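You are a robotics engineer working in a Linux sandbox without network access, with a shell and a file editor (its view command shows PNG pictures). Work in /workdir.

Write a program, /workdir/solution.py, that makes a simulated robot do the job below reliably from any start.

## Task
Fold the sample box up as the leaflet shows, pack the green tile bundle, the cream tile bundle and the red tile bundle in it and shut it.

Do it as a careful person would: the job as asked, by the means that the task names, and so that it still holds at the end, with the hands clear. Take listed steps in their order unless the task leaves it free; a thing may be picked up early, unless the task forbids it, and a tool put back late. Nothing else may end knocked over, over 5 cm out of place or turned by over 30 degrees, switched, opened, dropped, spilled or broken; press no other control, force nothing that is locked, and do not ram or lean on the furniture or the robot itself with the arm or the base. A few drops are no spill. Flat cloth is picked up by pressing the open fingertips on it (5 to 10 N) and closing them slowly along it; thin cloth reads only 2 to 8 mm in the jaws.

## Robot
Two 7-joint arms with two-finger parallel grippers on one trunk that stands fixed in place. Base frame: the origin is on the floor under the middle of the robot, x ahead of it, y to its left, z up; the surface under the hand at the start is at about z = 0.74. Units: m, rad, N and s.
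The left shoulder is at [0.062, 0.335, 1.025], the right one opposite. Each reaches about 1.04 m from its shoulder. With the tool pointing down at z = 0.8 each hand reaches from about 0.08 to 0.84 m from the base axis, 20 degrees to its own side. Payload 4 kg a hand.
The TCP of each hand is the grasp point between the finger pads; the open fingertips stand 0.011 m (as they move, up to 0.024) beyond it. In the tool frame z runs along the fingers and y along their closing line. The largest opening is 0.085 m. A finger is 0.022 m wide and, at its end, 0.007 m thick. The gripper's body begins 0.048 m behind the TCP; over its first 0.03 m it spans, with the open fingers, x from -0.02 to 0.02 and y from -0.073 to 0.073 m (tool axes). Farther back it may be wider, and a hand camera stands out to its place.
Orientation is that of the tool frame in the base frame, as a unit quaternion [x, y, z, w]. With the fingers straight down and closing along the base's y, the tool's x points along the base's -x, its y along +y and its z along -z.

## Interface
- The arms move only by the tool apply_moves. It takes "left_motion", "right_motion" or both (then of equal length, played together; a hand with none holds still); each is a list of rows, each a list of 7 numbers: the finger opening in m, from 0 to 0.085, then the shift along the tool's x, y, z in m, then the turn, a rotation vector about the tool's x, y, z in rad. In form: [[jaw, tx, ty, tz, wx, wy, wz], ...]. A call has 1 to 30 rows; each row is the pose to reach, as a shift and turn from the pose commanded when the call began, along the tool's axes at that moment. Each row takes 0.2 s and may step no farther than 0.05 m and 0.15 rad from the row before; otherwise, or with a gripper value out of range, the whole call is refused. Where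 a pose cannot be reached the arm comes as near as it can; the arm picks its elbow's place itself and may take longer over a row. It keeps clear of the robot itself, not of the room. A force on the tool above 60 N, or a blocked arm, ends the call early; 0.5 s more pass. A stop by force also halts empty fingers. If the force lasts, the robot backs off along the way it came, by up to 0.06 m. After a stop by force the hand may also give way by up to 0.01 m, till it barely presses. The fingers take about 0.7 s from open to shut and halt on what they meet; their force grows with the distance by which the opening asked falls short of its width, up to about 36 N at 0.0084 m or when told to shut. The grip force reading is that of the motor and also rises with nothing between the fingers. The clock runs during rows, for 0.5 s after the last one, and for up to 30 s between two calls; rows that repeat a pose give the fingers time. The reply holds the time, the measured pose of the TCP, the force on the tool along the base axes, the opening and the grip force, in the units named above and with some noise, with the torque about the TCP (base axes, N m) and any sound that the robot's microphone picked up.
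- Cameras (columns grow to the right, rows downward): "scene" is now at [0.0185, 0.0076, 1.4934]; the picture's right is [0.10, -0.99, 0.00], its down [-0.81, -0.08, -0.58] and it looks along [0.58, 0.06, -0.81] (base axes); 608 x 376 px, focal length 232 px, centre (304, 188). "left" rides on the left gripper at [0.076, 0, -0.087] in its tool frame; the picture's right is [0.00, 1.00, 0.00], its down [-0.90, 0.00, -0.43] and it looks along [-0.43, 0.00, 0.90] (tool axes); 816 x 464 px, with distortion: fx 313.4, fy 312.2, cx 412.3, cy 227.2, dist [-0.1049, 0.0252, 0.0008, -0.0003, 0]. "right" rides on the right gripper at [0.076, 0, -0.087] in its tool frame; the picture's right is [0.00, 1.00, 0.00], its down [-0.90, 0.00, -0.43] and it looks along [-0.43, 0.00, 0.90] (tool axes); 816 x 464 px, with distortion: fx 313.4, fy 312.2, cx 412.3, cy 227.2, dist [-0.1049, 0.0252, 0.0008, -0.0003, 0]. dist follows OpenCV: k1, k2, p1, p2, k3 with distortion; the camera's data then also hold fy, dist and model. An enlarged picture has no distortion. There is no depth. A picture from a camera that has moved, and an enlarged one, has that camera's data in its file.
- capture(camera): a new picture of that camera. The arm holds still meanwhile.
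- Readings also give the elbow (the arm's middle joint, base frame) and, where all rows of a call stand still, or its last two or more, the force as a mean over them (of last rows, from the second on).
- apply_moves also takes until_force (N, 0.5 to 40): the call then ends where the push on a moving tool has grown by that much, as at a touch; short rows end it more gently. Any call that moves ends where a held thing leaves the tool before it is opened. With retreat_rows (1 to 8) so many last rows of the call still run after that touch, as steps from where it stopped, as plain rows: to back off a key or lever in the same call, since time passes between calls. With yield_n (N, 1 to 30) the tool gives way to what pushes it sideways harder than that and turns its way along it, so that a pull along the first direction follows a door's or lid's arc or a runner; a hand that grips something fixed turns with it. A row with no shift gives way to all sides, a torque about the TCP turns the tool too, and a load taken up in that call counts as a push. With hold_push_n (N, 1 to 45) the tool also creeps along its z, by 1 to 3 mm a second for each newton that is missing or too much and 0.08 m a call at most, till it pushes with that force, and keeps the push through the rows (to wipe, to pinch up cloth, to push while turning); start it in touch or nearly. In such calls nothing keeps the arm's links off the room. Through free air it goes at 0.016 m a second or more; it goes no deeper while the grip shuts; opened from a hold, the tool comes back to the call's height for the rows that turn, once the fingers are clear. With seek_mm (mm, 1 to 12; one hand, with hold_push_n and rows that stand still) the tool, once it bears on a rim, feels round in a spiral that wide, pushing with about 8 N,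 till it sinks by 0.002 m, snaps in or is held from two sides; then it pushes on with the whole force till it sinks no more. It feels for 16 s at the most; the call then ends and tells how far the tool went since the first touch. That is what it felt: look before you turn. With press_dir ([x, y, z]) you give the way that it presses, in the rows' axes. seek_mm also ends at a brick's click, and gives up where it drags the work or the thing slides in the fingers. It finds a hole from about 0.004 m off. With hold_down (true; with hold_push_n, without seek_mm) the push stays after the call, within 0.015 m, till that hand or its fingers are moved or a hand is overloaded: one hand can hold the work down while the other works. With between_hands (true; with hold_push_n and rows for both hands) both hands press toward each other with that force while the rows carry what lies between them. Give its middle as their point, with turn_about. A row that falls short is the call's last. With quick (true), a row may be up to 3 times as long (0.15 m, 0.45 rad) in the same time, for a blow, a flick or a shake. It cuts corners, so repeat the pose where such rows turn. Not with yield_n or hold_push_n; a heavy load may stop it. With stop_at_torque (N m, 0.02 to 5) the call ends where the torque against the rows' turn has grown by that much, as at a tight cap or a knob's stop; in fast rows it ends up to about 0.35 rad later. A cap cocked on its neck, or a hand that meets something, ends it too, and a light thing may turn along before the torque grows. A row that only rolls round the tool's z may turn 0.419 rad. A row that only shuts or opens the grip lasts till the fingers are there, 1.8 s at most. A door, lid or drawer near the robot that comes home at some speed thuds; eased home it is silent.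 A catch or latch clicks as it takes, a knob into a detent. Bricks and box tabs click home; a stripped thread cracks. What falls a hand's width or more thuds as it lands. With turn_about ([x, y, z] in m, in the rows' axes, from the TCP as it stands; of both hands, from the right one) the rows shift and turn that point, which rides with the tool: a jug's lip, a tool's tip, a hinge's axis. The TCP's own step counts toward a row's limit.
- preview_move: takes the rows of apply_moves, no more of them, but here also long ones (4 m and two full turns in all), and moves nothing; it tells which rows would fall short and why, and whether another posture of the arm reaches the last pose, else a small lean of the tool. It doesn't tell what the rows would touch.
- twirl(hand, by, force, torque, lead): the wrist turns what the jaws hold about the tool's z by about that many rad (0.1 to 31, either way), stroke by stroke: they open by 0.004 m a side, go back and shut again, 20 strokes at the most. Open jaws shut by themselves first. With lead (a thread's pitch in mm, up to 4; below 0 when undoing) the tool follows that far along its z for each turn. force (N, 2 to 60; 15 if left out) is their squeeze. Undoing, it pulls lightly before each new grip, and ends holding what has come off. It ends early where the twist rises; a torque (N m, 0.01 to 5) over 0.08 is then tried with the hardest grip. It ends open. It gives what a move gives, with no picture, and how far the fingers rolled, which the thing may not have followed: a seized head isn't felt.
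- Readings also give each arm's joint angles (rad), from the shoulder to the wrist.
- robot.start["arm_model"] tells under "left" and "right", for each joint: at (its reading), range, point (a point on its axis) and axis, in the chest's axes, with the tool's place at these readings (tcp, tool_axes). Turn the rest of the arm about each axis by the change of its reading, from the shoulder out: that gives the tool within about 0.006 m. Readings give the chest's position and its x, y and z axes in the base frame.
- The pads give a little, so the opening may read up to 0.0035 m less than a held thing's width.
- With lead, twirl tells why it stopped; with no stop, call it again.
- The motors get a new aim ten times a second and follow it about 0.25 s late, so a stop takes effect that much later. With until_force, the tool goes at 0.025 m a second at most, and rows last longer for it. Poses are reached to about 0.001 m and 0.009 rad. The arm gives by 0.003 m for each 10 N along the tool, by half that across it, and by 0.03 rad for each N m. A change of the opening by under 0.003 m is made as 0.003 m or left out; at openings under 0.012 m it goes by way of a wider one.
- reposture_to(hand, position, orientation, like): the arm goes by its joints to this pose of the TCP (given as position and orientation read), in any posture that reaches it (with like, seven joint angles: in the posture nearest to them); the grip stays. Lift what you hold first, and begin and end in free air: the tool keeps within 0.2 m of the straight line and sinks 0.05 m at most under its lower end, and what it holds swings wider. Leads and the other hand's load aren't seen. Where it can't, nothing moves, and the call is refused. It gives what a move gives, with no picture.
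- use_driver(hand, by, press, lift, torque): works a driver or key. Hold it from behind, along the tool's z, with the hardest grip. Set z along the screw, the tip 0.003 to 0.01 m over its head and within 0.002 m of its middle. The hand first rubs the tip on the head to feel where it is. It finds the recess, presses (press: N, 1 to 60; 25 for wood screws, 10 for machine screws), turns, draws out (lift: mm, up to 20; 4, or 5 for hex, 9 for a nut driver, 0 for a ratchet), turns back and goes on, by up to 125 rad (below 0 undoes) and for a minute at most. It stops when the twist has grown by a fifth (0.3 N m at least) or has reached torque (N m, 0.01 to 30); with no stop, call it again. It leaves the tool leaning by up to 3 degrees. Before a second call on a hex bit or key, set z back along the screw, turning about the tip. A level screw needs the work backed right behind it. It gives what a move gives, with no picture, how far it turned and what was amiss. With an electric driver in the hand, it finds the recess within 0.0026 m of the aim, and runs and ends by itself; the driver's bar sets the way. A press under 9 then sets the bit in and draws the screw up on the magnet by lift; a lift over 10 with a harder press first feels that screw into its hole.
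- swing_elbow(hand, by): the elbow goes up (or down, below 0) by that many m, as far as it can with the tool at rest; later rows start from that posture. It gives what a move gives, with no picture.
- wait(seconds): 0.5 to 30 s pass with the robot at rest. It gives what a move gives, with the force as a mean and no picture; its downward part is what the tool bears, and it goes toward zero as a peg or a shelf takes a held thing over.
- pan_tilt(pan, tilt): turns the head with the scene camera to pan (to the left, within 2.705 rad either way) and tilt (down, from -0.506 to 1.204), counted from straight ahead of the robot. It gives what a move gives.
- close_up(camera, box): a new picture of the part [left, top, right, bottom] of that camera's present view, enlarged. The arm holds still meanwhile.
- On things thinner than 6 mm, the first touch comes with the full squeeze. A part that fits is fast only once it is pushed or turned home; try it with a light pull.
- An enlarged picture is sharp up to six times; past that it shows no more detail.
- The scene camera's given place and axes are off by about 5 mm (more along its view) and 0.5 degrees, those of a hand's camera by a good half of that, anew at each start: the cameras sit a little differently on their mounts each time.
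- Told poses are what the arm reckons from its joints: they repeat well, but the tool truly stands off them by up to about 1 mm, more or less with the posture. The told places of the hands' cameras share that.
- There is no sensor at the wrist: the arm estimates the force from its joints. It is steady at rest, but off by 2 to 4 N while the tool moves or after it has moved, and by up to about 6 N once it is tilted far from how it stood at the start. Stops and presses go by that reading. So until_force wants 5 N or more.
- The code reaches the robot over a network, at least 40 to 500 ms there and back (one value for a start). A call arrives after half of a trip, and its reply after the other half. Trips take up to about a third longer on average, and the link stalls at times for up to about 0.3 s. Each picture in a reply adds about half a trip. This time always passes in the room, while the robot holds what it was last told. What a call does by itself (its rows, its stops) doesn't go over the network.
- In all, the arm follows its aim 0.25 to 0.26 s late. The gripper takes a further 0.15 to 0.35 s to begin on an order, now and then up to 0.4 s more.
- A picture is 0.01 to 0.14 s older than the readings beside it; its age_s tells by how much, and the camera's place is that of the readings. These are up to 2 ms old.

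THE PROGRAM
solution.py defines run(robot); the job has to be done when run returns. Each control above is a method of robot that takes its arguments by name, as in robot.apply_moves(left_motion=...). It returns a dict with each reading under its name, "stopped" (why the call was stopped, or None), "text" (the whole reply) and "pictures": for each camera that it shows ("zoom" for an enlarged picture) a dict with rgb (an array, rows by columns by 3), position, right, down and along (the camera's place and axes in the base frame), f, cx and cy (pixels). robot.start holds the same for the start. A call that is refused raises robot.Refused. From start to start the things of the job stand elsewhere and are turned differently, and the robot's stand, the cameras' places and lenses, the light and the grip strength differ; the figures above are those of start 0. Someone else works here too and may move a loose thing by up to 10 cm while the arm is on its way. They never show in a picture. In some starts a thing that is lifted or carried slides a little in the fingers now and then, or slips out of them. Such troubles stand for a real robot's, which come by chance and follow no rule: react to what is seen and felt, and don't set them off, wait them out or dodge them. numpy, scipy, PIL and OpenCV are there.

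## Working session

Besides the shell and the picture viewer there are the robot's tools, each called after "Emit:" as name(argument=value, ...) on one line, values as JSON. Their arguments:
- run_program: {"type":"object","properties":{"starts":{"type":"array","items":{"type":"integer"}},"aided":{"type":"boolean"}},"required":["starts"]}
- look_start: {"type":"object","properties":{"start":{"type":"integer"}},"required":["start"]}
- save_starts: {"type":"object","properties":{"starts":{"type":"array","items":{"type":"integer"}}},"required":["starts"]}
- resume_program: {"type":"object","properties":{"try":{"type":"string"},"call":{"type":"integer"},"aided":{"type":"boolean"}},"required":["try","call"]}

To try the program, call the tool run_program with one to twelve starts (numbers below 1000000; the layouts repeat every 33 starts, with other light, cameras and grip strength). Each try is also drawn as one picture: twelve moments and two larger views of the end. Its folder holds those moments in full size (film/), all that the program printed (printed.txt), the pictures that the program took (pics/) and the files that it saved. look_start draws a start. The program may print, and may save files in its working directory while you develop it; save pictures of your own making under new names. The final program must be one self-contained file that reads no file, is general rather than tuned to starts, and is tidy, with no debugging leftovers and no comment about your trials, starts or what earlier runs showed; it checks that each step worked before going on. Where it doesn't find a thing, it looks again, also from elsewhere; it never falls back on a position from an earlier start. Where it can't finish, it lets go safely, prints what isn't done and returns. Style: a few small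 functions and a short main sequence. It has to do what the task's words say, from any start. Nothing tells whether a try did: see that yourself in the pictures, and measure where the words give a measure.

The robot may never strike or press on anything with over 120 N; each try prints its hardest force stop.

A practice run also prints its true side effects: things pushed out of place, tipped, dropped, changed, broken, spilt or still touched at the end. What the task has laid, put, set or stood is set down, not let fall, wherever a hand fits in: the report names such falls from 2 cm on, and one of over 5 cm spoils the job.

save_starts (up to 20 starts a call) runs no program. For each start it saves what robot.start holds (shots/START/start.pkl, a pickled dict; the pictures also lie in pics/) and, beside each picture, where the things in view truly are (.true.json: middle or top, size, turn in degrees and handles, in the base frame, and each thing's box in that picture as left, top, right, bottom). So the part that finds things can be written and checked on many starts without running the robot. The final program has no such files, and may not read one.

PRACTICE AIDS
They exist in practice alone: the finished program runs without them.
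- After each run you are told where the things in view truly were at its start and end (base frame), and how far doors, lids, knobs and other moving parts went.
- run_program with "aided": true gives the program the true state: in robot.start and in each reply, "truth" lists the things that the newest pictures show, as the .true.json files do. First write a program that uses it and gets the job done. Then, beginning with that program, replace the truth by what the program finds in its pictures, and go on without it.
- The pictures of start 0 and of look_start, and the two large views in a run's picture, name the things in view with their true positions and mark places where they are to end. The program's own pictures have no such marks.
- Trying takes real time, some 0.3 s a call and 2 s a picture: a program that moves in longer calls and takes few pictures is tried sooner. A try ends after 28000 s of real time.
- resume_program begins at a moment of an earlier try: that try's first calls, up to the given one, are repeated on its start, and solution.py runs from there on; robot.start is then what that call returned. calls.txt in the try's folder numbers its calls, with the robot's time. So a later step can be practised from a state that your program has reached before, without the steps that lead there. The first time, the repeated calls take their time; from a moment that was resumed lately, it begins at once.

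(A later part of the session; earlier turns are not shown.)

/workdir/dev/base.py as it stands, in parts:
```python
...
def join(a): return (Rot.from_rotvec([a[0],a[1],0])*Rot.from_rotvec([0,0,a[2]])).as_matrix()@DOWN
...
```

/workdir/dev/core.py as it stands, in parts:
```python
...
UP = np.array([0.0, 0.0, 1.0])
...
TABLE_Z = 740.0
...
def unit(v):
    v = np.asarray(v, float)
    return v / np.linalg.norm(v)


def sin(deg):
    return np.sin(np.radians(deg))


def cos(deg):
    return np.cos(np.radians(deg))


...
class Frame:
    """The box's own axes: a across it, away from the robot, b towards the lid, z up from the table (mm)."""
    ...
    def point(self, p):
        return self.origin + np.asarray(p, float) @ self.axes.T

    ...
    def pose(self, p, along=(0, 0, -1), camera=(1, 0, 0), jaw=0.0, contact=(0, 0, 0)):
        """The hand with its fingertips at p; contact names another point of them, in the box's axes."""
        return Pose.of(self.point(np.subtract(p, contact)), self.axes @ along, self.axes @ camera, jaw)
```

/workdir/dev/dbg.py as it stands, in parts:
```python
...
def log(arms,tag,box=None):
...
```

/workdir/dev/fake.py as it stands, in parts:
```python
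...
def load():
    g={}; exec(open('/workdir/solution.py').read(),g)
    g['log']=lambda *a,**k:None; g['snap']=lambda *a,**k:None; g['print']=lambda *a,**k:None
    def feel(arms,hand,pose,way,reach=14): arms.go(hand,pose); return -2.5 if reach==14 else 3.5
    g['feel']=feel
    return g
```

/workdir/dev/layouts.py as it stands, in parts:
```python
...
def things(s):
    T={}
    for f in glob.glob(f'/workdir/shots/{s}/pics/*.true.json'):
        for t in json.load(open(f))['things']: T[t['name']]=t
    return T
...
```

```bash
cd /workdir; for r in runs/0{09,10,11,12,13,14,15,16,17,18,19,20,21}*; do echo "$r: $(grep -c -i 'drag' $r/solution.py) $(grep -c 'slide_blank' $r/solution.py) $(grep -E '^def ' $r/solution.py | sed 's/def //; s/(.*//' | tail -6 | tr '\n' ' ')"; done; grep -n -i -B1 -A12 'def drag' dev/*.py | cut -c1-200 | head -40
```

```text
runs/009_start7: 0 0 join truth angles tipTo ang run 
runs/010_start7: 0 0 join truth angles tipTo ang run 
runs/011_start7: 0 0 join truth angles tipTo ang run 
runs/012_start7: 0 0 join truth angles tipTo ang run 
runs/013_start7: 0 0 join truth angles tipTo ang run 
runs/014_start7: 0 0 truth angles tipTo ang pose run 
runs/015_start7: 0 0 truth angles tipTo ang pose run 
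runs/016_start7: 0 0 truth angles tipTo ang pose run 
runs/017_start7: 0 0 truth angles tipTo ang pose run 
runs/018_start7: 0 0 truth angles tipTo ang pose run 
runs/019_start7: 0 3 ramp side_ramp start_far_side fold_side fold_sides run 
runs/020_start7: 0 3 ramp side_ramp start_far_side fold_side fold_sides run 
runs/021_start7: 0 3 fold_sides hold_side fold_ear between fold_front run 
```

```bash
cd /workdir; for r in 014 015 016 017 018; do echo "== $r"; awk '/^def run/,0' runs/${r}_start7/solution.py | cut -c1-190 | sed -n 2,12p; head -c 330 runs/${r}_start7/printed.txt; echo; done
```

```text
== 014
    g=Rig(robot); b=Box(g); W=b.W
    off=(0,0,0.011)
    R=b.R([0,0,-1],[-1,0,0])
    g.go('left',(*tipTo(W(0,0.07,0.2),R,off),0.085)) if 0 else None
    g.move(right=[([0.45,-0.3,1.0],g.cmd['right'][1],0)],left=[(*tipTo(W(0,0.07,0.2),R,off),0.085)])
    g.go('left',tipTo(W(0,0.07,0.01),R,off)); g.go('left',tipTo(W(0,0.07,-0.003),R,off),step=0.004); print(g.force('left'),b.tip('left',off))
    R2=frame(-Z,[1,0,0])
    g.go('left',tipTo([0.475,0.05,0.737],R2,off),step=0.01); print(g.force('left'),pose(g.last))
    g.go('left',tipTo([0.475,0.05,0.80],R2,off)); b.update()
    RL=b.R([0,0,-1],[-1,-0.5,0])
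    g.go('left',(*tipTo(W(-0.01,-0.05,0.06),RL),0),tipTo(W(-0.01,-0.05,0.008),RL))
[-3.3  1.7  9.2] [-1.1 70.   2. ]
[3.2 0.5 6.6] ([0.501, 0.118, 0.741], 178.0, 0)
[-10.8 -50.    2.1] [ 0.2  0.1 20.7]
[135.4  39.6 -19.8]  [-1.2  0.7  1.1]   back  [1.8 0.8 1. ]
[131.1  41.9 -16.5] RS=1 [-9.4 -3.7 -1.2]   back RS=1 [1.3 0.3 1.5]
[127.3  42.7  -7.1] RS=2 [-11.7  -5.   -0.5]   back RS=1 [ 0.8 -1.   1.9]
[115.5  3
== 015
    g=Rig(robot); b=Box(g); W=b.W
    off=(0,0,0.011)
    R=frame(-Z,[1,0,0])
    g.move(right=[([0.45,-0.3,1.0],g.cmd['right'][1],0)],left=[(*tipTo(W(0,0.07,0.2),R,off),0.085)])
    for jaw,off,z,step in((0.085,(0,0,0.011),-0.008,0.004),(0.0,(0,0,0.024),-0.003,0.004),(0.0,(0,0,0.024),-0.008,0.015)):
        b.update(); o=b.o.copy()
        g.go('left',(*tipTo(W(0,0.07,0.04),R,off),jaw),tipTo(W(0,0.07,0.01),R,off)); g.go('left',tipTo(W(0,0.07,z),R,off),step=0.004); f=g.force('left'); t=b.tip('left',off)
        g.go('left',tipTo(W(0,0.07,z)-[0.035,0,0],R,off),step=step); print(jaw,z,step,f,g.force('left'),b.tip('left',off)-t,1000*(np.array(pose(g.last)[0])-o),pose(g.last)[1])
        g.go('left',(g.cmd['left'][0]+[0,0,0.04],R))
    b.update(); print(pose(g.last))
    g.go('left',tipTo(W(-0.15,0.07,0.04),R),tipTo(W(-0.15,0.07,-0.0005),R))
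0.085 -0.008 0.004 [-6.7  2.4 16.7] [4.  1.2 9. ] [29.6  1.7 -1.8] [-24.  -2.   1.] 177.0
  stopped: stopped in row 1 (left hand): the held thing left the tool; the commanded pose is now the measured one
0.0 -0.003 0.004 [-3.8  2.3  8.6] [ 3.4 -0.6  6.2] [31.2  2.4  0.3] [-20.  -2.   1.] 176.0
0.0 -0.008 0.015 [-6.7  3.1 17.8] [
== 016
    g=Rig(robot); b=Box(g); W=b.W
    R=frame(-Z,[1,0,0])
    g.move(right=[([0.45,-0.3,1.0],g.cmd['right'][1],0)],left=[(*tipTo(W(-0.15,0.07,0.2),R),0)])
    g.go('left',tipTo(W(-0.15,0.07,0.01),R),tipTo(W(-0.15,0.07,-0.0005),R))
    g.go('left',tipTo([0.47+0.1328+0.011,W(-0.15,0.07,0)[1],0.7395],R),step=0.01);  print(pose(g.last),g.force('left'))
    g.go('left',(g.cmd['left'][0]+[0.005,0,0.04],R)); b.update()
    RL=b.R([0,0,-1],[-1,-0.5,0])
    g.go('left',(*tipTo(W(-0.01,-0.05,0.06),RL),0),tipTo(W(-0.01,-0.05,0.008),RL))
    g.go('left',tipTo(W(-0.01,-0.05,0.002),RL),tipTo(W(-0.004,-0.052,-0.010),RL),step=0.004); print(b.tip('left'),g.force('left'))
    g.look('scene')
    RR=b.R([-0.4,-0.5,-1],[0,1,0])
  SHORT left 0.032 0.233 ['left hand out of reach, approached as far as the arm can: row 4 (row 4: joint 4 at its end (1 is at the shoulder); short by 0.015 m and 0.105 rad)', "left joints allow a turn about the tool's z of: [3.665, -2.443]", "right joints allow a turn about the tool's z of: [6.283, -1.222]"]
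([0.487, 0.124, 0.7
== 017
    g=Rig(robot); b=Box(g); W=b.W
    R=frame([0.3,-0.1,-1],[1,0,0])
    g.move(right=[([0.45,-0.3,1.0],g.cmd['right'][1],0)],left=[(*tipTo(W(-0.15,0.06,0.15),R),0)])
    g.go('left',tipTo(W(-0.155,0.06,0.01),R),tipTo(W(-0.155,0.06,0.002),R))
    R=frame([0,0,-1],[1,0,0])
    g.go('left',tipTo(W(-0.155,0.06,0.0),R))
    g.go('left',tipTo([0.465+0.1328+0.011,W(-0.15,0.06,0)[1],0.7395],R),step=0.01);  print(pose(g.last),g.force('left'))
    g.go('left',(g.cmd['left'][0]+[0.005,0,0.04],R)); b.update()
    RL=b.R([0,0,-1],[-1,-0.5,0])
    g.go('left',(*tipTo(W(-0.01,-0.05,0.06),RL),0),tipTo(W(-0.01,-0.05,0.008),RL))
    g.go('left',tipTo(W(-0.01,-0.05,0.002),RL),tipTo(W(-0.004,-0.052,-0.010),RL),step=0.004); print(b.tip('left'),g.force('left'))
([0.47, 0.122, 0.742], 176.0, 0) [ 0.   0.6 -0.4]
[-11.2 -50.1   1.8] [ 1.9 -1.4 20.3]
0 [126.1  50.1 -14.6]  [-2.6 -1.3  0.5]   back  [-2.6 -1.3  0.5] [0.47, 0.122, 0.741]
10 [127.   50.7  -4.6] RS=8 [-2.7 -1.9 -0.6]   back  [-2.8 -1.2  2.8] [0.47, 0.122, 0.741]
20 [127.3  51.    5.4] RS=16 [-2.7  1.2 -0.3]   back  [-2.3  0.   
== 018
    g=Rig(robot); g.jaw={'left':0,'right':0}; g.look('scene'); b=Box(g); b.update(g.seen); W=b.W
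    g.go('left',tipTo(W(-0.004,-0.052,-0.010),g.cmd['left'][1]),step=0.004)
    RR=b.R([-0.4,-0.4,-1],[-1,0,0]); off=(0.011,0,0.024)
    def at(a):
        ar=np.radians(a); k=min(1,a/60)
        r=0.0515-0.012*k; d=0.015*(1-k)+0.0015
        return tipTo(W(0.0815+r*np.cos(ar)+d*np.sin(ar)-0.0075*(1-k),0.05,0.0015+r*np.sin(ar)-d*np.cos(ar)),RR,off)
    for a,w in((135,20),(135,0),(135,0),(150,0),(165,0),(175,0),(185,0),(185,20)):
        g.go('right',*[at(x) for x in np.linspace(50,a,9)],at(a),at(a)); s=ang(g.last); f=g.force('right'); t=b.tip('right',off)
        if w: g.last=robot.wait(seconds=w); print('   wait',g.force('right'))
        g.go('right',*[at(x) for x in np.linspace(a,50,9)],at(50),at(50)); print(a,t,s,f,'  back',ang(g.last),g.force('right'),pose(g.last)[0])
   wait [-2.3 -0.3  3.1]
135 [56.3 49.5 31. ] RS=133 [-2.4 -0.5  3.1]   back RS=79 [ 1.7 -1.2  1.4] [0.469, 0.122, 0.741]
135 [56.2 49.4 31. ] RS=133 [-3.   0.1  4.7]   back RS=79 [ 2.3 -0.6  2.5] [0.469, 0.122, 0.741]
135 [56.1 49.7 30.6] RS=134 [-2.3  0.5  2.7]   back RS=79 [ 3.2 -0.7  2.1] [0.469, 0.122, 0.741]
150 [51.5 49.6
```

```bash
cd /workdir; cat > dev/see.py <<'EOF'


def project(picture, points):
    """Pixels of points given in mm, and whether the picture shows them."""
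    q = (points / 1000 - picture["position"]) @ np.array([picture["right"], picture["down"], picture["along"]]).T
    depth = np.maximum(q[..., 2], 1e-3)
    x, y = q[..., 0] / depth, q[..., 1] / depth
    r = np.minimum(x * x + y * y, 4.0)
    if picture.get("dist") is not None:
        k1, k2, p1, p2, k3 = picture["dist"]
        gain = 1 + k1 * r + k2 * r ** 2 + k3 * r ** 3
        x, y = x * gain + 2 * p1 * x * y + p2 * (r + 2 * x * x), y * gain + p1 * (r + 2 * y * y) + 2 * p2 * x * y
    u, v = picture["f"] * x + picture["cx"] - 0.5, picture.get("fy", picture["f"]) * y + picture["cy"] - 0.5
    height, width = picture["rgb"].shape[:2]
    return u, v, (r < 4) & (u > 1) & (u < width - 2) & (v > 1) & (v < height - 2)


def colours(picture, points):
    """Brightness, warmth and redness (as logarithms) at a grid of points; NaN where they are not seen."""
    u, v, seen = project(picture, points)
    rgb = cv2.remap(picture["rgb"].astype(np.float32), u.astype(np.float32), v.astype(np.float32), cv2.INTER_LINEAR)
    red, green, blue = np.moveaxis(np.log(rgb + 12), -1, 0)
    return np.where(seen[..., None], np.stack([green, (red + green) / 2 - blue, red - green], -1), np.nan)


def grid(xs, ys, z=0.0):
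    return np.stack([*np.meshgrid(xs, ys, indexing="ij"), np.full((len(xs), len(ys)), TABLE_Z + z)], -1)
EOF
cat > dev/v.py <<'EOF'
import sys,pickle,glob,json; sys.path.insert(0,'/workdir/dev')
exec(open('/workdir/dev/core.py').read()); exec(open('/workdir/dev/fold.py').read()); exec(open('/workdir/dev/see.py').read())
from PIL import Image
import layouts, util
def pics(s): return pickle.load(open(f'/workdir/shots/{s}/start.pkl','rb'))['pictures']
def show(ims,cols,path='/tmp/a.png'):
    ims=list(ims)
    while len(ims)%cols: ims.append(np.zeros_like(ims[0]))
    Image.fromarray(np.vstack([np.hstack(ims[i:i+cols]) for i in range(0,len(ims),cols)])).save(path)
def rgbview(p,G):
    u,v,seen=project(p,G); return (cv2.remap(p['rgb'],u.astype('f'),v.astype('f'),cv2.INTER_CUBIC)*seen[...,None])[::-1,::-1].copy()
EOF
python - <<'EOF'
exec(open('/workdir/dev/v.py').read())
ims=[]
for s in (0,3,5,7,11,15,16,18):
    p=pics(s)['scene']; G=grid(np.arange(250,1000,4.),np.arange(-800,800,4.)); im=rgbview(p,G)
    for y in(-600,-400,0,400,600): cv2.line(im,(int((800-y)/4),178),(int((800-y)/4),187),(0,255,0))
    c=colours(p,G); c-=np.nanmedian(c[50:130,70:330].reshape(-1,3),0)
    ims+= [im,np.nan_to_num(np.clip(128+c[::-1,::-1]*[200,400,500],0,255)).astype(np.uint8)]
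show(ims,4)
EOF
```

```text
(no output)
```

View /tmp/a.png

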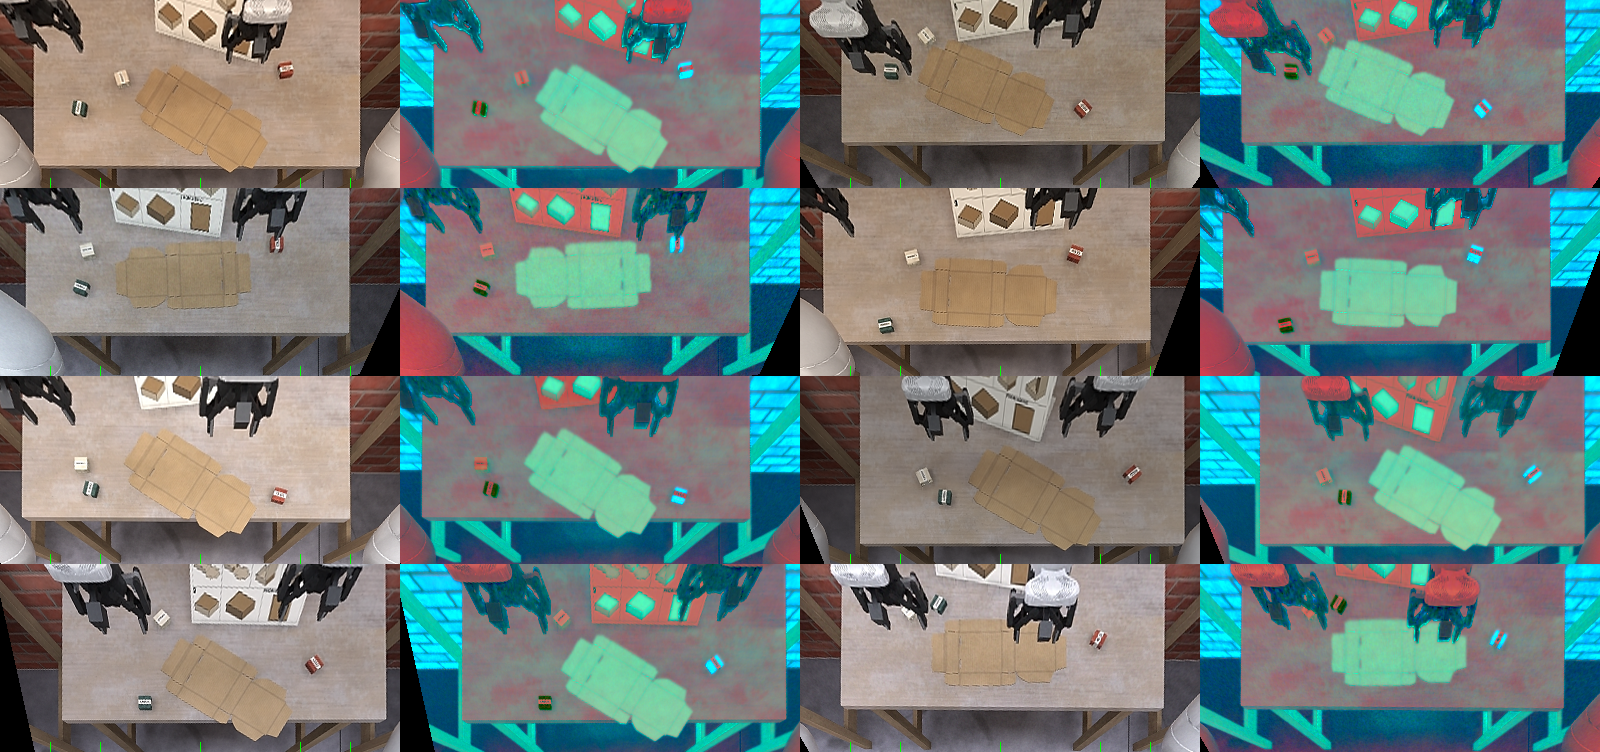

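```bash
cd /workdir; python - <<'EOF'
exec(open('/workdir/dev/v.py').read())
ims=[]
for s in range(20):
    T=layouts.things(s); P=pics(s)
    for n in('green','cream','red'):
        t=T.get(n+' tile bundle')
        if t is None: print('none',s,n); continue
        c=np.array(t['centre'])*1000; G=grid(c[0]+np.arange(-55,55,1.),c[1]+np.arange(-55,55,1.),18)
        cam='left' if c[1]>0 else 'right'
        if n=='cream' or s%4==0: ims+=[rgbview(P['scene'],G),rgbview(P[cam],G)]
show(ims,12)
EOF
```

```text
(no output)
```

View /tmp/a.png

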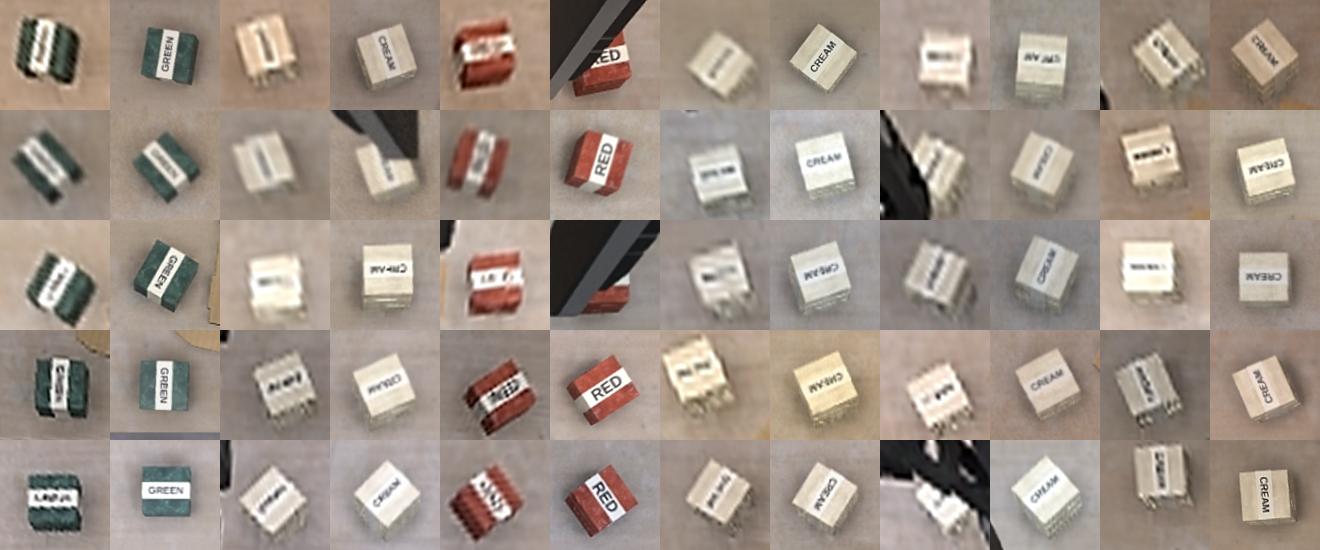

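```bash
cd /workdir; cat >> dev/see.py <<'EOF'


def contrast(picture, points, normals, weights, depth):
    """How much more of a colour there is just inside points of an outline than just outside."""
    steps = np.array([-1, -0.66, -0.33, 0.33, 0.66, 1])[:, None, None] * depth
    values = colours(picture, points + steps * normals) @ weights
    return values[:3].mean(0) - values[3:].mean(0)


def best_place(score, place, steps):
    """Climbs from a place (x, y, heading) to where a score is highest."""
    place, steps = np.array(place, float), np.array(steps, float)
    moves = np.vstack([np.zeros(3), np.eye(3), -np.eye(3)])
    for _ in range(80):
        best = np.argmax([score(place + move * steps) for move in moves])
        place += moves[best] * steps
        steps /= 2 if best == 0 else 1
        if steps[0] < 0.2:
            break
    return place


def rim(corners, spacing):
    """Points along a polygon that runs anticlockwise, with their outward normals."""
    points, normals = [], []
    for start, end in zip(corners, np.roll(corners, -1, 0)):
        count = int(np.linalg.norm(end - start) / spacing)
        points += [start + (end - start) * k / (count + 1) for k in range(1, count + 1)]
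        normals += [np.cross(unit(end - start), UP)] * count
    return np.array(points), np.array(normals)


HALF_OUTLINE = [(78, -193), (80, -141), (122, -141), (131, -121), (132.8, -83), (132.8, 83), (131, 121), (122, 141),
                (78.5, 141), (89.5, 146.5), (109.5, 166.5), (122, 191.5), (122, 280), (77, 295), (73, 300.6), (61, 344)]
OUTLINE = np.array([(a, b, 2) for a, b in HALF_OUTLINE] + [(-a, b, 2) for a, b in HALF_OUTLINE[::-1]], float)
CARD = np.array([0.0, 1.0, 0.5])
TILES = {"green": np.array([-0.4, 0.0, -1.0]), "cream": np.array([1.0, 0.0, 0.0]), "red": np.array([0.0, 0.0, 1.0])}
TILE, TILE_HEIGHT = 48.0, 18.0


def spot_blank(picture):
    """Where the flat blank's shape best matches the card's colour."""
    xs, ys = np.arange(-100, 1300, 6.0), np.arange(-760, 760, 6.0)
    warmth = colours(picture, grid(xs, ys)) @ CARD
    table = np.nanpercentile(warmth[np.ix_((xs > 450) & (xs < 800), abs(ys) < 550)], 35)
    card = np.nan_to_num(np.clip(warmth - table, 0, 0.3)).astype(np.float32)
    found = []
    for heading in np.radians(np.arange(1.5, 360, 3)):
        shape = np.zeros((129, 129), np.float32)
        cv2.fillPoly(shape, [np.round(Frame(0, 0, heading).point(OUTLINE)[:, 1::-1] / 6 + 64).astype(np.int32)], 1)
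        border = cv2.dilate(shape, np.ones((9, 9))) - shape
        match = cv2.matchTemplate(card, shape / shape.sum() - border / border.sum(), cv2.TM_CCORR)
        _, score, _, (j, i) = cv2.minMaxLoc(match)
        found.append((score, xs[i + 64], ys[j + 64], (heading + np.pi) % (2 * np.pi) - np.pi))
    return Frame(*max(found)[1:])


def fit_blank(pictures, guess):
    """Fits the blank's outline to pictures; returns its place and the share of the outline that shows an edge."""
    points, normals = rim(OUTLINE, 6)

    def edges(place, depth):
        box = Frame(*place)
        found = [contrast(picture, box.point(points), normals @ box.axes.T, CARD, depth) for picture in pictures]
        return np.clip(np.concatenate(found), -0.05, 0.3)

    place = guess.place
    for depth in (30, 12, 5):
        place = best_place(lambda p: np.nansum(edges(p, depth)), place, (depth / 3, depth / 3, depth / 600))
    seen = edges(place, 6)
    return Frame(*place), np.sum(seen > 0.08) / max(40, np.sum(np.isfinite(seen)))


def table_edge(pictures):
    """The x at which the bright table top ends towards the robot, or None."""
    xs = np.arange(250, 620, 1.0)
    light = np.hstack([colours(picture, grid(xs, np.arange(-480, 480, 8.0)))[..., 0] for picture in pictures])
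    drop = light[8:] - light[:-8]
    known = np.isfinite(drop).sum(1)
    share = np.sum(drop > 0.15, 1) / np.maximum(known, 20)
    rows = np.flatnonzero(share > 0.5)
    return xs[rows[-1]] + 1 if len(rows) else None


def spot_tile(picture, colour, edge):
    """The most tile-like patch of a colour on the table, and how well it stands out."""
    xs, ys = np.arange(edge - 60, 1020, 4.0), np.arange(-680, 680, 4.0)
    value = colours(picture, grid(xs, ys, TILE_HEIGHT)) @ TILES[colour]
    value = np.nan_to_num(value - np.nanmedian(value))
    value -= (cv2.medianBlur(np.clip(128 + 100 * value, 0, 255).astype(np.uint8), 41) - 128.0) / 100
    near = abs(cv2.blur(value, (5, 5)))
    around = np.sort([np.roll(near, (round(13 * cos(a)), round(13 * sin(a))), (0, 1)) for a in range(0, 360, 30)], 0)
    score = cv2.blur(value, (11, 11)) - around[-5:].mean(0) * 0.7
    score[:18] = score[-13:] = score[:, :13] = score[:, -13:] = -1
    i, j = np.unravel_index(np.argmax(score), score.shape)
    return np.array([xs[i], ys[j]]), score[i, j]


def fit_tile(picture, colour, guess, span=40):
    """Fits a tile's outline near a guess; returns its place (x, y, turn) and the contrast of its weakest side."""
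    points, normals = rim(np.array([(1, -1, 0), (1, 1, 0), (-1, 1, 0), (-1, -1, 0)]) * TILE / 2, 4)

    def sides(place, depth):
        turn = Rotation.from_rotvec(place[2] * UP)
        outline, out = turn.apply(points) + [*place[:2], TABLE_Z], turn.apply(normals)
        flank_seen = np.sum(out * (1000 * np.array(picture["position"]) - outline), 1) > 0
        outline[:, 2] += TILE_HEIGHT * (~flank_seen | (colour == "cream"))
        return np.clip(np.nan_to_num(contrast(picture, outline, out, TILES[colour], depth)), -0.05, 0.4).reshape(4, -1).mean(1)

    offsets = np.arange(-span, span + 1, 8)
    place = max(([guess[0] + x, guess[1] + y, turn] for x in offsets for y in offsets for turn in np.radians(range(0, 90, 18))),
                key=lambda p: sides(p, 12).sum())
    for depth in (8, 3):
        place = best_place(lambda p: sides(p, depth).sum(), place, (2, 2, 0.08))
    return place, sides(place, 4).min()
EOF
cat > dev/t1.py <<'EOF'
exec(open('/workdir/dev/v.py').read())
import time
np.set_printoptions(precision=1,suppress=True,linewidth=200)
for s in range(20):
    T=layouts.things(s); P=pics(s); c,h=layouts.pose(s); true=np.array([*c,h+np.pi/2]); t0=time.time()
    err=lambda b:np.array([*(b.place[:2]-true[:2]),np.degrees((b.place[2]-true[2]+np.pi)%(2*np.pi)-np.pi)])
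    g=spot_blank(P['scene']); b,q=fit_blank([P['scene']],g); b2,q2=fit_blank([P['left'],P['right']],b)
    e=table_edge([P['scene']]); e2=table_edge([P['left'],P['right']]); o=f"{s} {err(b)} {q:.2f} {err(b2)} {q2:.2f} e{e:.0f}/{e2} |"
    for n in TILES:
        t=T[n+' tile bundle']; tc=np.array(t['centre'][:2])*1000
        p,sc=spot_tile(P['scene'],n,e); d=np.linalg.norm(p-tc); f,w=fit_tile(P['left' if tc[1]>0 else 'right'],n,p if d<40 else tc)
        o+=f" {n[0]} {d:.0f} {sc:.2f} > {np.linalg.norm(f[:2]-tc):.0f},{(np.degrees(f[2])-t['yaw']+45)%90-45:.0f} {w:.2f};"
    print(o,f'{time.time()-t0:.1f}s')
EOF
python dev/t1.py
```

```text
0 [ 5.3  6.9 -0. ] 0.95 [ 1.  -3.5  0.1] 0.93 e337/None | g 323 0.35 > 3,0 0.15; c 355 0.53 > 3,0 0.38; r 14 0.28 > 2,1 0.02; 1.0s
1 [-10.2  -2.4  -0.8] 0.97 [-0.   2.1 -0.5] 0.84 e422/426.0 | g 631 0.43 > 3,-0 0.17; c 774 0.57 > 4,-1 0.39; r 32 0.25 > 9,-2 0.00; 1.0s
2 [-1.6 -7.2 -0.2] 0.95 [-1.3  1.4 -0.5] 0.89 e429/428.0 | g 655 0.45 > 3,0 0.16; c 564 0.46 > 5,-1 0.26; r 21 0.27 > 2,1 0.01; 1.0s
3 [ 2.5 -8.6  0.8] 0.98 [1.5 2.  0.4] 0.83 e434/431.0 | g 612 0.42 > 3,-2 -0.00; c 238 0.53 > 3,0 0.33; r 7 0.27 > 3,0 0.20; 1.0s
4 [ 4.2 12.2  0.2] 0.98 [ 3.7  3.  -0.2] 0.91 e385/383.0 | g 535 0.31 > 1,1 0.13; c 9 0.24 > 1,-0 0.18; r 16 0.21 > 5,1 0.19; 0.9s
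5 [-8.9 -1.8 -0.5] 0.97 [ 4.4 -1.7 -0.5] 0.71 e422/432.0 | g 687 0.41 > 4,0 0.20; c 1054 0.48 > 4,1 0.28; r 15 0.26 > 28,1 -0.01; 1.0s
6 [-0.7 -1.2  0.3] 0.97 [ 2.3 -3.3 -0.4] 0.86 e431/431.0 | g 464 0.46 > 2,0 0.17; c 989 0.47 > 2,1 0.30; r 11 0.27 > 8,-1 0.09; 1.0s
7 [ 8.3 -0.2  0.2] 0.96 [ 4.8 -3.1 -0.6] 0.70 e389/382.0 | g 748 0.44 > 3,-0 0.10; c 955 0.38 > 3,0 0.33; r 6 0.31 > 25,-11 -0.00; 1.0s
8 [-7.9 -2.7  0.8] 0.81 [-0.1 -0.1 -0.4] 0.69 e424/426.0 | g 560 0.45 > 3,-0 0.22; c 973 0.49 > 6,-1 0.29; r 378 0.23 > 39,43 -0.00; 0.9s
9 [-2.  -4.3 -0.4] 0.98 [2.4 3.6 0.3] 0.90 e429/431.0 | g 597 0.39 > 3,1 0.15; c 1026 0.33 > 4,0 0.29; r 11 0.28 > 1,0 0.12; 0.9s
10 [-1.9 -0.4  0. ] 0.90 [3.9 1.7 0. ] 0.84 e427/432.0 | g 570 0.41 > 4,1 0.21; c 997 0.32 > 8,0 0.30; r 13 0.27 > 6,-1 0.16; 0.9s
11 [ 1.6  0.8 -1.1] 0.87 [-2.2  2.  -0.6] 0.78 e431/428.0 | g 543 0.48 > 4,1 0.15; c 1042 0.47 > 2,-1 0.37; r 14 0.25 > 6,-0 0.17; 0.9s
12 [-1.9 -8.1 -0.3] 0.98 [-2.1  0.1  0.3] 0.92 e428/429.0 | g 585 0.45 > 1,0 0.11; c 583 0.58 > 1,0 0.29; r 1027 0.26 > 4,1 0.22; 0.9s
13 [ 8.2 11.  -0.8] 0.72 [ 5.   3.9 -0.4] 0.64 e437/427.0 | g 449 0.39 > 2,0 0.20; c 1020 0.52 > 2,-0 0.33; r 347 0.25 > 7,0 0.19; 1.0s
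14 [-7.1 -2.   0.6] 0.97 [ 0.2 -2.8 -0.3] 0.81 e375/381.0 | g 546 0.40 > 3,-0 0.13; c 345 0.51 > 5,-1 0.35; r 9 0.24 > 3,2 0.20; 0.9s
15 [-0.5  8.5 -0.2] 0.98 [-3.2  1.5 -0.1] 0.90 e330/None | g 574 0.41 > 2,0 0.16; c 341 0.45 > 3,-1 0.38; r 13 0.20 > 4,0 0.19; 1.0s
16 [-5.1  3.5  0.1] 0.98 [0.5 0.4 0.2] 0.92 e376/None | g 344 0.39 > 5,1 0.15; c 570 0.43 > 3,-0 0.35; r 23 0.28 > 3,-2 0.22; 1.0s
17 [ 2.7 -0.4  0.1] 0.98 [-0.5 -0.8  0.2] 0.94 e335/329.0 | g 462 0.39 > 1,0 0.15; c 295 0.62 > 0,0 0.39; r 6 0.21 > 5,0 0.19; 0.9s
18 [-1.6 -9.1 -0.5] 0.88 [ 2.3 -0.9 -0.5] 0.89 e429/432.0 | g 319 0.43 > 5,1 0.17; c 427 0.47 > 5,-0 0.29; r 11 0.21 > 1,1 0.19; 1.0s
19 [22.1 -6.7 -0.5] 0.98 [-1.9 -0.8 -0.7] 0.98 e351/None | g 356 0.43 > 2,0 0.16; c 290 0.53 > 1,-2 0.39; r 7 0.26 > 2,-0 0.21; 0.9s
```

```bash
cd /workdir; python - <<'EOF'
s=open('dev/see.py').read()
a=s.index('def spot_tile'); b=s.index('def fit_tile')
s=s[:a]+'''class TableMap:
    """The table top as a picture shows it, in colours counted from those of the bare wood."""

    def __init__(self, picture, edge):
        self.xs, self.ys = np.arange(edge - 60, 1020, 4.0), np.arange(-680, 680, 4.0)
        tones = colours(picture, grid(self.xs, self.ys, TILE_HEIGHT))
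        self.tones = np.nan_to_num(tones - np.nanmedian(tones[20:100, 40:-40], (0, 1)), nan=-2)
        light, warmth, redness = np.moveaxis(cv2.blur(self.tones, (3, 3)), -1, 0)
        self.level = ((-0.3 < light) & (light < 0.17) & (warmth > -0.13) & (abs(redness - 0.05) < 0.15)).astype(float)

    def spot_tile(self, colour):
        """The patch of a tile's colour that stands out most from the wood or card around it, and by how much."""
        ring = np.zeros((33, 33))
        cv2.circle(ring, (16, 16), 13, 1, 4)
        share = cv2.filter2D(self.level, -1, ring / ring.sum(), borderType=cv2.BORDER_CONSTANT)
        value = np.clip(self.tones @ TILES[colour], -0.3, 0.5)
        around = cv2.filter2D(value * self.level, -1, ring / ring.sum()) / np.maximum(share, 0.1)
        score = (cv2.blur(value, (11, 11)) - around) * np.clip((share - 0.45) / 0.3, 0, 1)
        i, j = np.unravel_index(np.argmax(score), score.shape)
        self.score = score
        return np.array([self.xs[i], self.ys[j]]), score[i, j]


'''+s[b:]
s=s.replace('"green": np.array([-0.4, 0.0, -1.0])','"green": np.array([-0.3, 0.0, -1.0])')
open('dev/see.py','w').write(s)
EOF
cat > dev/t2.py <<'EOF'
exec(open('/workdir/dev/v.py').read())
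ims=[]
for s in range(20):
    T=layouts.things(s); P=pics(s); e=table_edge([P['scene']]); M=TableMap(P['scene'],e); o=f'{s}'
    for n in TILES:
        tc=np.array(T[n+' tile bundle']['centre'][:2])*1000
        p,sc=M.spot_tile(n); d=np.linalg.norm(p-tc); G=grid(M.xs,M.ys)[...,:2]; far=np.linalg.norm(G-tc,axis=-1)>60
        k=np.unravel_index(np.argmax(M.score*far),far.shape)
        o+=f" | {n[0]} {d:4.0f} true {M.score[~far].max():.2f} other {M.score[k]:.2f} @{G[k].astype(int)}"
    print(o); ims.append((255*M.level[::-1,::-1][-160:,:,None].repeat(3,2)).astype(np.uint8))
show(ims,4)
EOF
python dev/t2.py
```

```text
0 | g    6 true 0.27 other 0.26 @[821 480] | c   13 true 0.32 other 0.31 @[877 152] | r   24 true 0.28 other 0.05 @[ 953 -620]
1 | g  724 true 0.21 other 0.31 @[ 830 -456] | c  424 true 0.27 other 0.37 @[822 -24] | r   33 true 0.27 other 0.09 @[ 714 -492]
2 | g   34 true 0.29 other 0.28 @[ 897 -460] | c  153 true 0.35 other 0.36 @[893  52] | r   26 true 0.30 other 0.05 @[745 -72]
3 | g   76 true 0.29 other 0.34 @[710 516] | c  159 true 0.32 other 0.37 @[842 140] | r   11 true 0.29 other 0.05 @[ 574 -184]
4 | g  218 true 0.16 other 0.27 @[777 484] | c  420 true 0.32 other 0.36 @[813 144] | r   16 true 0.21 other 0.05 @[ 597 -264]
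5 | g  255 true 0.23 other 0.28 @[854 484] | c  515 true 0.32 other 0.47 @[838 -64] | r   15 true 0.27 other 0.08 @[ 722 -272]
6 | g  208 true 0.29 other 0.35 @[707 524] | c  107 true 0.20 other 0.34 @[879 264] | r   19 true 0.30 other 0.04 @[ 895 -580]
7 | g  428 true 0.28 other 0.31 @[837 596] | c  224 true 0.31 other 0.35 @[809 144] | r   14 true 0.33 other 0.05 @[677 216]
8 | g  560 true 0.28 other 0.38 @[ 632 -160] | c  574 true 0.32 other 0.39 @[ 820 -232] | r   31 true 0.24 other 0.05 @[ 820 -200]
9 | g   25 true 0.28 other 0.27 @[789 -76] | c  151 true 0.33 other 0.34 @[929 332] | r    9 true 0.27 other 0.05 @[ 893 -536]
10 | g  408 true 0.28 other 0.33 @[683  24] | c  589 true 0.33 other 0.34 @[ 851 -204] | r   13 true 0.27 other 0.06 @[895  24]
11 | g  810 true 0.28 other 0.36 @[ 931 -284] | c  348 true 0.31 other 0.33 @[871 208] | r   23 true 0.26 other 0.04 @[723 216]
12 | g  396 true 0.26 other 0.32 @[848 360] | c  144 true 0.31 other 0.33 @[864  -8] | r   16 true 0.23 other 0.04 @[732 112]
13 | g  216 true 0.26 other 0.30 @[829 508] | c  172 true 0.31 other 0.35 @[873 264] | r    8 true 0.21 other 0.04 @[781 284]
14 | g  373 true 0.25 other 0.31 @[755 516] | c  286 true 0.29 other 0.33 @[891 192] | r   27 true 0.24 other 0.05 @[ 519 -196]
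15 | g  668 true 0.26 other 0.33 @[ 778 -404] | c    8 true 0.31 other 0.26 @[ 954 -208] | r   17 true 0.20 other 0.05 @[578  88]
16 | g  342 true 0.26 other 0.32 @[740 380] | c  138 true 0.28 other 0.36 @[768   8] | r   26 true 0.31 other 0.05 @[ 544 -420]
17 | g  277 true 0.29 other 0.31 @[783 512] | c  283 true 0.30 other 0.38 @[907 248] | r    9 true 0.21 other 0.05 @[ 951 -632]
18 | g  214 true 0.28 other 0.33 @[761 456] | c  210 true 0.04 other 0.35 @[957 228] | r   11 true 0.21 other 0.05 @[ 821 -640]
19 | g  313 true 0.28 other 0.30 @[771 332] | c   26 true 0.32 other 0.32 @[847  72] | r    2 true 0.27 other 0.07 @[ 451 -536]
```

```bash
cd /workdir; python - <<'EOF'
s=open('dev/see.py').read()
s=s.replace('''        around = cv2.filter2D(value * self.level, -1, ring / ring.sum()) / np.maximum(share, 0.1)
''','''        around = cv2.filter2D(value * self.level, -1, ring / ring.sum()) / np.maximum(share, 0.1)
        around += 2 * cv2.filter2D(np.maximum(value, 0) * (1 - self.level) * (self.tones[..., 0] > 0), -1, ring / ring.sum())
''')
s=s.replace('"green": np.array([-0.3, 0.0, -1.0])','"green": np.array([0.0, 0.3, -1.3])')
open('dev/see.py','w').write(s)
EOF
python dev/t2.py
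```

```text
0 | g    9 true 0.21 other 0.05 @[661 300] | c   13 true 0.32 other 0.24 @[877 152] | r   24 true 0.28 other 0.05 @[ 953 -620]
1 | g   14 true 0.17 other 0.05 @[570 320] | c   11 true 0.27 other 0.27 @[822 -20] | r   33 true 0.27 other 0.09 @[ 714 -492]
2 | g   23 true 0.18 other 0.05 @[881 192] | c   10 true 0.35 other 0.27 @[893  52] | r   26 true 0.30 other 0.05 @[745 -72]
3 | g   24 true 0.21 other 0.06 @[846 144] | c   11 true 0.32 other 0.29 @[842 144] | r   11 true 0.29 other 0.05 @[ 574 -184]
4 | g    6 true 0.14 other 0.05 @[817 144] | c   14 true 0.32 other 0.27 @[813 144] | r   16 true 0.21 other 0.05 @[ 597 -264]
5 | g   15 true 0.18 other 0.05 @[806 -60] | c    8 true 0.32 other 0.31 @[838 -64] | r   15 true 0.27 other 0.08 @[ 722 -272]
6 | g   12 true 0.19 other 0.04 @[883 264] | c  104 true 0.20 other 0.25 @[879 268] | r   19 true 0.30 other 0.04 @[ 895 -580]
7 | g    5 true 0.22 other 0.06 @[701 340] | c   11 true 0.31 other 0.28 @[809 148] | r   14 true 0.33 other 0.05 @[677 216]
8 | g   22 true 0.18 other 0.10 @[572 -80] | c    7 true 0.32 other 0.27 @[ 812 -228] | r   31 true 0.24 other 0.05 @[ 820 -200]
9 | g   11 true 0.20 other 0.04 @[809 424] | c    6 true 0.33 other 0.25 @[929 336] | r    9 true 0.27 other 0.05 @[ 893 -536]
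10 | g    7 true 0.20 other 0.08 @[631 -64] | c    2 true 0.33 other 0.24 @[927 172] | r   13 true 0.27 other 0.06 @[895  24]
11 | g    4 true 0.20 other 0.09 @[631 464] | c   10 true 0.31 other 0.26 @[871 208] | r   23 true 0.26 other 0.04 @[723 216]
12 | g    8 true 0.22 other 0.05 @[828 120] | c    9 true 0.31 other 0.26 @[864  -8] | r   16 true 0.23 other 0.04 @[732 112]
13 | g   19 true 0.20 other 0.07 @[781 420] | c   27 true 0.31 other 0.26 @[877 268] | r    8 true 0.21 other 0.04 @[781 284]
14 | g   11 true 0.21 other 0.07 @[635 344] | c    9 true 0.29 other 0.26 @[887 192] | r   27 true 0.24 other 0.05 @[ 519 -196]
15 | g   10 true 0.21 other 0.05 @[582 292] | c    8 true 0.31 other 0.16 @[ 954 -208] | r   17 true 0.20 other 0.05 @[578  88]
16 | g    6 true 0.21 other 0.04 @[768   4] | c  138 true 0.28 other 0.29 @[768   8] | r   26 true 0.31 other 0.05 @[ 544 -420]
17 | g   14 true 0.19 other 0.05 @[755 216] | c    7 true 0.30 other 0.25 @[751 216] | r    9 true 0.21 other 0.05 @[ 951 -632]
18 | g   26 true 0.18 other 0.05 @[777 220] | c  210 true 0.03 other 0.27 @[957 228] | r   11 true 0.21 other 0.05 @[ 821 -640]
19 | g   19 true 0.18 other 0.05 @[579 336] | c   26 true 0.32 other 0.25 @[847  72] | r    2 true 0.27 other 0.07 @[ 451 -536]
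```

```bash
cd /workdir; python - <<'EOF'
s=open('dev/see.py').read()
s=s.replace("around += 2 * cv2","around += 3 * cv2")
s=s.replace('''        self.xs, self.ys = np.arange(edge - 60''','''        self.picture = picture
        self.xs, self.ys = np.arange(edge - 60''')
a=s.index("        i, j = np.unravel_index(np.argmax(score), score.shape)\n        self.score"); b=s.index('def fit_tile')
s=s[:a]+'''        found = []
        while len(found) < 5 and score.max() > 0.08:
            i, j = np.unravel_index(np.argmax(score), score.shape)
            place, clearness = fit_tile(self.picture, colour, (self.xs[i], self.ys[j]), 8)
            found.append((score[i, j] + 2 * clearness, *place))
            score[max(0, i - 12):i + 13, max(0, j - 12):j + 13] = 0
        self.found = sorted(found)[::-1]
        return np.array(max(found)[1:]) if found else None


'''+s[b:]
open('dev/see.py','w').write(s)
EOF
cat > dev/t2.py <<'EOF'
exec(open('/workdir/dev/v.py').read())
for s in range(20):
    T=layouts.things(s); P=pics(s); e=table_edge([P['scene']]); M=TableMap(P['scene'],e); o=f'{s:2}'
    for n in TILES:
        t=T[n+' tile bundle']; tc=np.array(t['centre'][:2])*1000
        p=M.spot_tile(n)
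        o+=f" | {n[0]} none" if p is None else f" | {n[0]} {np.linalg.norm(p[:2]-tc):3.0f} {(np.degrees(p[2])-t['yaw']+45)%90-45:3.0f} "+' '.join(f'{f[0]:.2f}' for f in M.found[:2])
    print(o)
EOF
python dev/t2.py
```

```text
 0 | g  22   0 0.30 | c  14  -2 0.74 0.25 | r  10   2 0.33 0.29
 1 | g   4  -1 0.22 | c  12  -1 0.68 0.29 | r  44  -1 0.27
 2 | g  11  -1 0.24 | c  12   1 0.67 0.27 | r  36  -4 0.30
 3 | g  12  -1 0.32 | c  12   1 0.98 0.29 | r  23   1 0.29
 4 | g   7  -5 0.16 | c  11   1 0.71 0.29 | r  15   0 0.35
 5 | g   4  -1 0.28 | c  10   1 0.68 0.28 | r   7  -3 0.48
 6 | g   2  -4 0.29 | c   2  -1 0.43 0.30 | r  29   1 0.29 0.27
 7 | g   9 -12 0.40 | c  11   1 0.78 0.45 | r  15   1 0.53 0.32
 8 | g   4   2 0.25 0.15 | c   8   0 0.74 0.27 | r  38   0 0.25 0.13
 9 | g   5   2 0.29 | c   5   0 0.79 0.37 | r   6  -1 0.46
10 | g   7  -0 0.27 | c   2   0 0.87 0.29 | r   4  -3 0.45
11 | g  13   2 0.30 0.11 | c  10  -0 0.86 0.28 | r  31  -3 0.25 0.14
12 | g   5  -1 0.41 | c  11  -0 0.88 0.23 | r  13   1 0.50
13 | g  24  -4 0.33 | c  25   0 0.80 0.30 | r  12  -0 0.46
14 | g   3  -0 0.29 | c  11  -2 0.82 0.31 | r  34   2 0.24 0.14
15 | g   9   7 0.37 | c   9  -1 0.95 0.20 | r   8  -2 0.33
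16 | g   4  -4 0.42 | c   6   0 1.00 0.30 | r  37  16 0.30 0.08
17 | g   6   2 0.27 | c   5   0 0.94 0.29 | r   3   1 0.45
18 | g  12  18 0.28 | c 210 -40 0.28 0.11 | r  11  -2 0.39
19 | g  23   6 0.30 | c  24  -0 0.99 0.29 | r  12  -1 0.27 0.12
```

```bash
cd /workdir; python - <<'EOF'
s=open('dev/see.py').read()
s=s.replace('''* TILE / 2, 4)

''','''* TILE / 2, 3)
    beside_label = abs(points).min(1, initial=99, where=[True, True, False]) > 11
    points, normals = points[beside_label], normals[beside_label]

''')
open('dev/see.py','w').write(s)
EOF
python dev/t2.py; cat > dev/t3.py <<'EOF'
exec(open('/workdir/dev/v.py').read())
rng=np.random.default_rng(0)
for s in range(20):
    T=layouts.things(s); P=pics(s); o=f'{s:2}'
    for n in TILES:
        t=T[n+' tile bundle']; tc=np.array(t['centre'][:2])*1000
        pic=P['left' if tc[1]>0 else 'right']
        f,w=fit_tile(pic,n,tc+rng.uniform(-30,30,2)); g,w2=fit_tile(pic,n,tc+[0,90*np.sign(tc[1])])
        o+=f" | {n[0]} {np.linalg.norm(f[:2]-tc):3.0f} {(np.degrees(f[2])-t['yaw']+45)%90-45:3.0f} {w:5.2f} (off {w2:5.2f})"
    print(o)
EOF
python dev/t3.py
```

```text
 0 | g  22   0 0.29 | c  14  -1 0.68 0.22 | r  26   3 0.29 0.16
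 1 | g   4  -0 0.23 | c  11  -1 0.67 0.34 | r  46  -2 0.27
 2 | g  11  -0 0.23 | c  12  -1 0.66 0.47 | r  36  -5 0.30
 3 | g  12  -1 0.29 | c  12   0 0.90 0.37 | r  23   1 0.30
 4 | g   8  -4 0.16 | c  11   0 0.78 0.30 | r  15   1 0.43
 5 | g   4   0 0.29 | c  11   1 0.71 0.25 | r   7   1 0.56
 6 | g   5   0 0.25 | c   3  -3 0.41 0.21 | r  29   1 0.29 0.09
 7 | g  12   1 0.36 | c  11   0 0.89 0.25 | r  20   0 0.33 0.16
 8 | g   3   1 0.23 0.18 | c   9  -0 0.72 0.31 | r  39  -0 0.25 0.12
 9 | g   4   5 0.31 | c   6  -1 0.80 0.35 | r   6   1 0.65
10 | g   8  -0 0.27 | c   2   0 0.85 0.37 | r   4  -1 0.61
11 | g  14  -2 0.28 0.11 | c  10  -1 0.83 0.35 | r  32  -0 0.26 0.15
12 | g   4  -0 0.53 | c  11  -0 0.91 0.18 | r  13   0 0.76
13 | g  25   0 0.32 | c  25  -0 0.87 0.35 | r  12  -0 0.73
14 | g   3   0 0.28 | c  11  -1 0.77 0.35 | r  33   1 0.24 0.15
15 | g  11   0 0.37 | c   9  -0 0.93 0.23 | r   8  -1 0.44
16 | g   4  -2 0.38 | c   6   0 0.95 0.32 | r  37   1 0.31 0.08
17 | g   6   2 0.28 | c   5   0 0.93 0.40 | r   3   1 0.73
18 | g  12  -1 0.20 | c 221 -31 0.25 0.11 | r  12   0 0.53
19 | g  20   2 0.26 | c  24  -1 0.92 0.32 | r  12  -2 0.27 0.13
 0 | g   4   0  0.12 (off  0.00) | c   3   0  0.37 (off  0.00) | r   2   0  0.05 (off  0.00)
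 1 | g   4   0  0.16 (off  0.00) | c   4  -1  0.38 (off -0.00) | r   7  -6  0.04 (off  0.01)
 2 | g   4  -1  0.09 (off -0.00) | c   5  -0  0.25 (off  0.00) | r  40   3 -0.01 (off -0.01)
 3 | g  19  12 -0.00 (off  0.00) | c   2  -1  0.33 (off  0.02) | r   3  -0  0.21 (off  0.00)
 4 | g   1  -2  0.14 (off -0.01) | c   2   0  0.19 (off  0.01) | r   5   0  0.32 (off  0.00)
 5 | g   4   0  0.16 (off  0.01) | c   4   1  0.29 (off -0.01) | r  10  -1  0.01 (off -0.00)
 6 | g   2   0  0.14 (off -0.00) | c   2   1  0.28 (off  0.01) | r   8   5  0.16 (off -0.02)
 7 | g   3  -1  0.20 (off -0.00) | c   3   0  0.36 (off  0.01) | r  10  -0  0.13 (off -0.00)
 8 | g   3   0  0.17 (off  0.00) | c   6  -1  0.30 (off  0.00) | r   8  12 -0.02 (off -0.02)
 9 | g   3   1  0.21 (off  0.00) | c   4   1  0.30 (off -0.01) | r   1   1  0.19 (off -0.00)
10 | g   4   1  0.16 (off  0.00) | c   7   0  0.25 (off -0.01) | r   6  -0  0.21 (off -0.00)
11 | g   4  -1  0.19 (off -0.00) | c   2  -1  0.38 (off  0.01) | r   6   0  0.30 (off -0.00)
12 | g   1  -0  0.21 (off  0.00) | c   1  -0  0.29 (off  0.01) | r   4   1  0.39 (off -0.00)
13 | g   1  -0  0.15 (off -0.00) | c   2  -0  0.33 (off  0.01) | r   7   0  0.30 (off -0.00)
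14 | g   4  -0  0.22 (off -0.00) | c   5  -1  0.32 (off -0.00) | r   3   2  0.37 (off  0.00)
15 | g   2  -0  0.20 (off  0.01) | c   3  -1  0.38 (off  0.01) | r   3   0  0.34 (off  0.01)
16 | g   5   1  0.21 (off  0.01) | c   3   0  0.32 (off  0.00) | r   3   2  0.37 (off  0.00)
17 | g   1  -0  0.13 (off  0.00) | c   1  -1  0.39 (off  0.00) | r   5   1  0.30 (off  0.00)
18 | g   5  -1  0.16 (off  0.02) | c   5  -0  0.30 (off -0.00) | r   1   1  0.30 (off -0.00)
19 | g   2   0  0.21 (off  0.00) | c   1  -2  0.37 (off -0.00) | r   2   0  0.36 (off -0.00)
```

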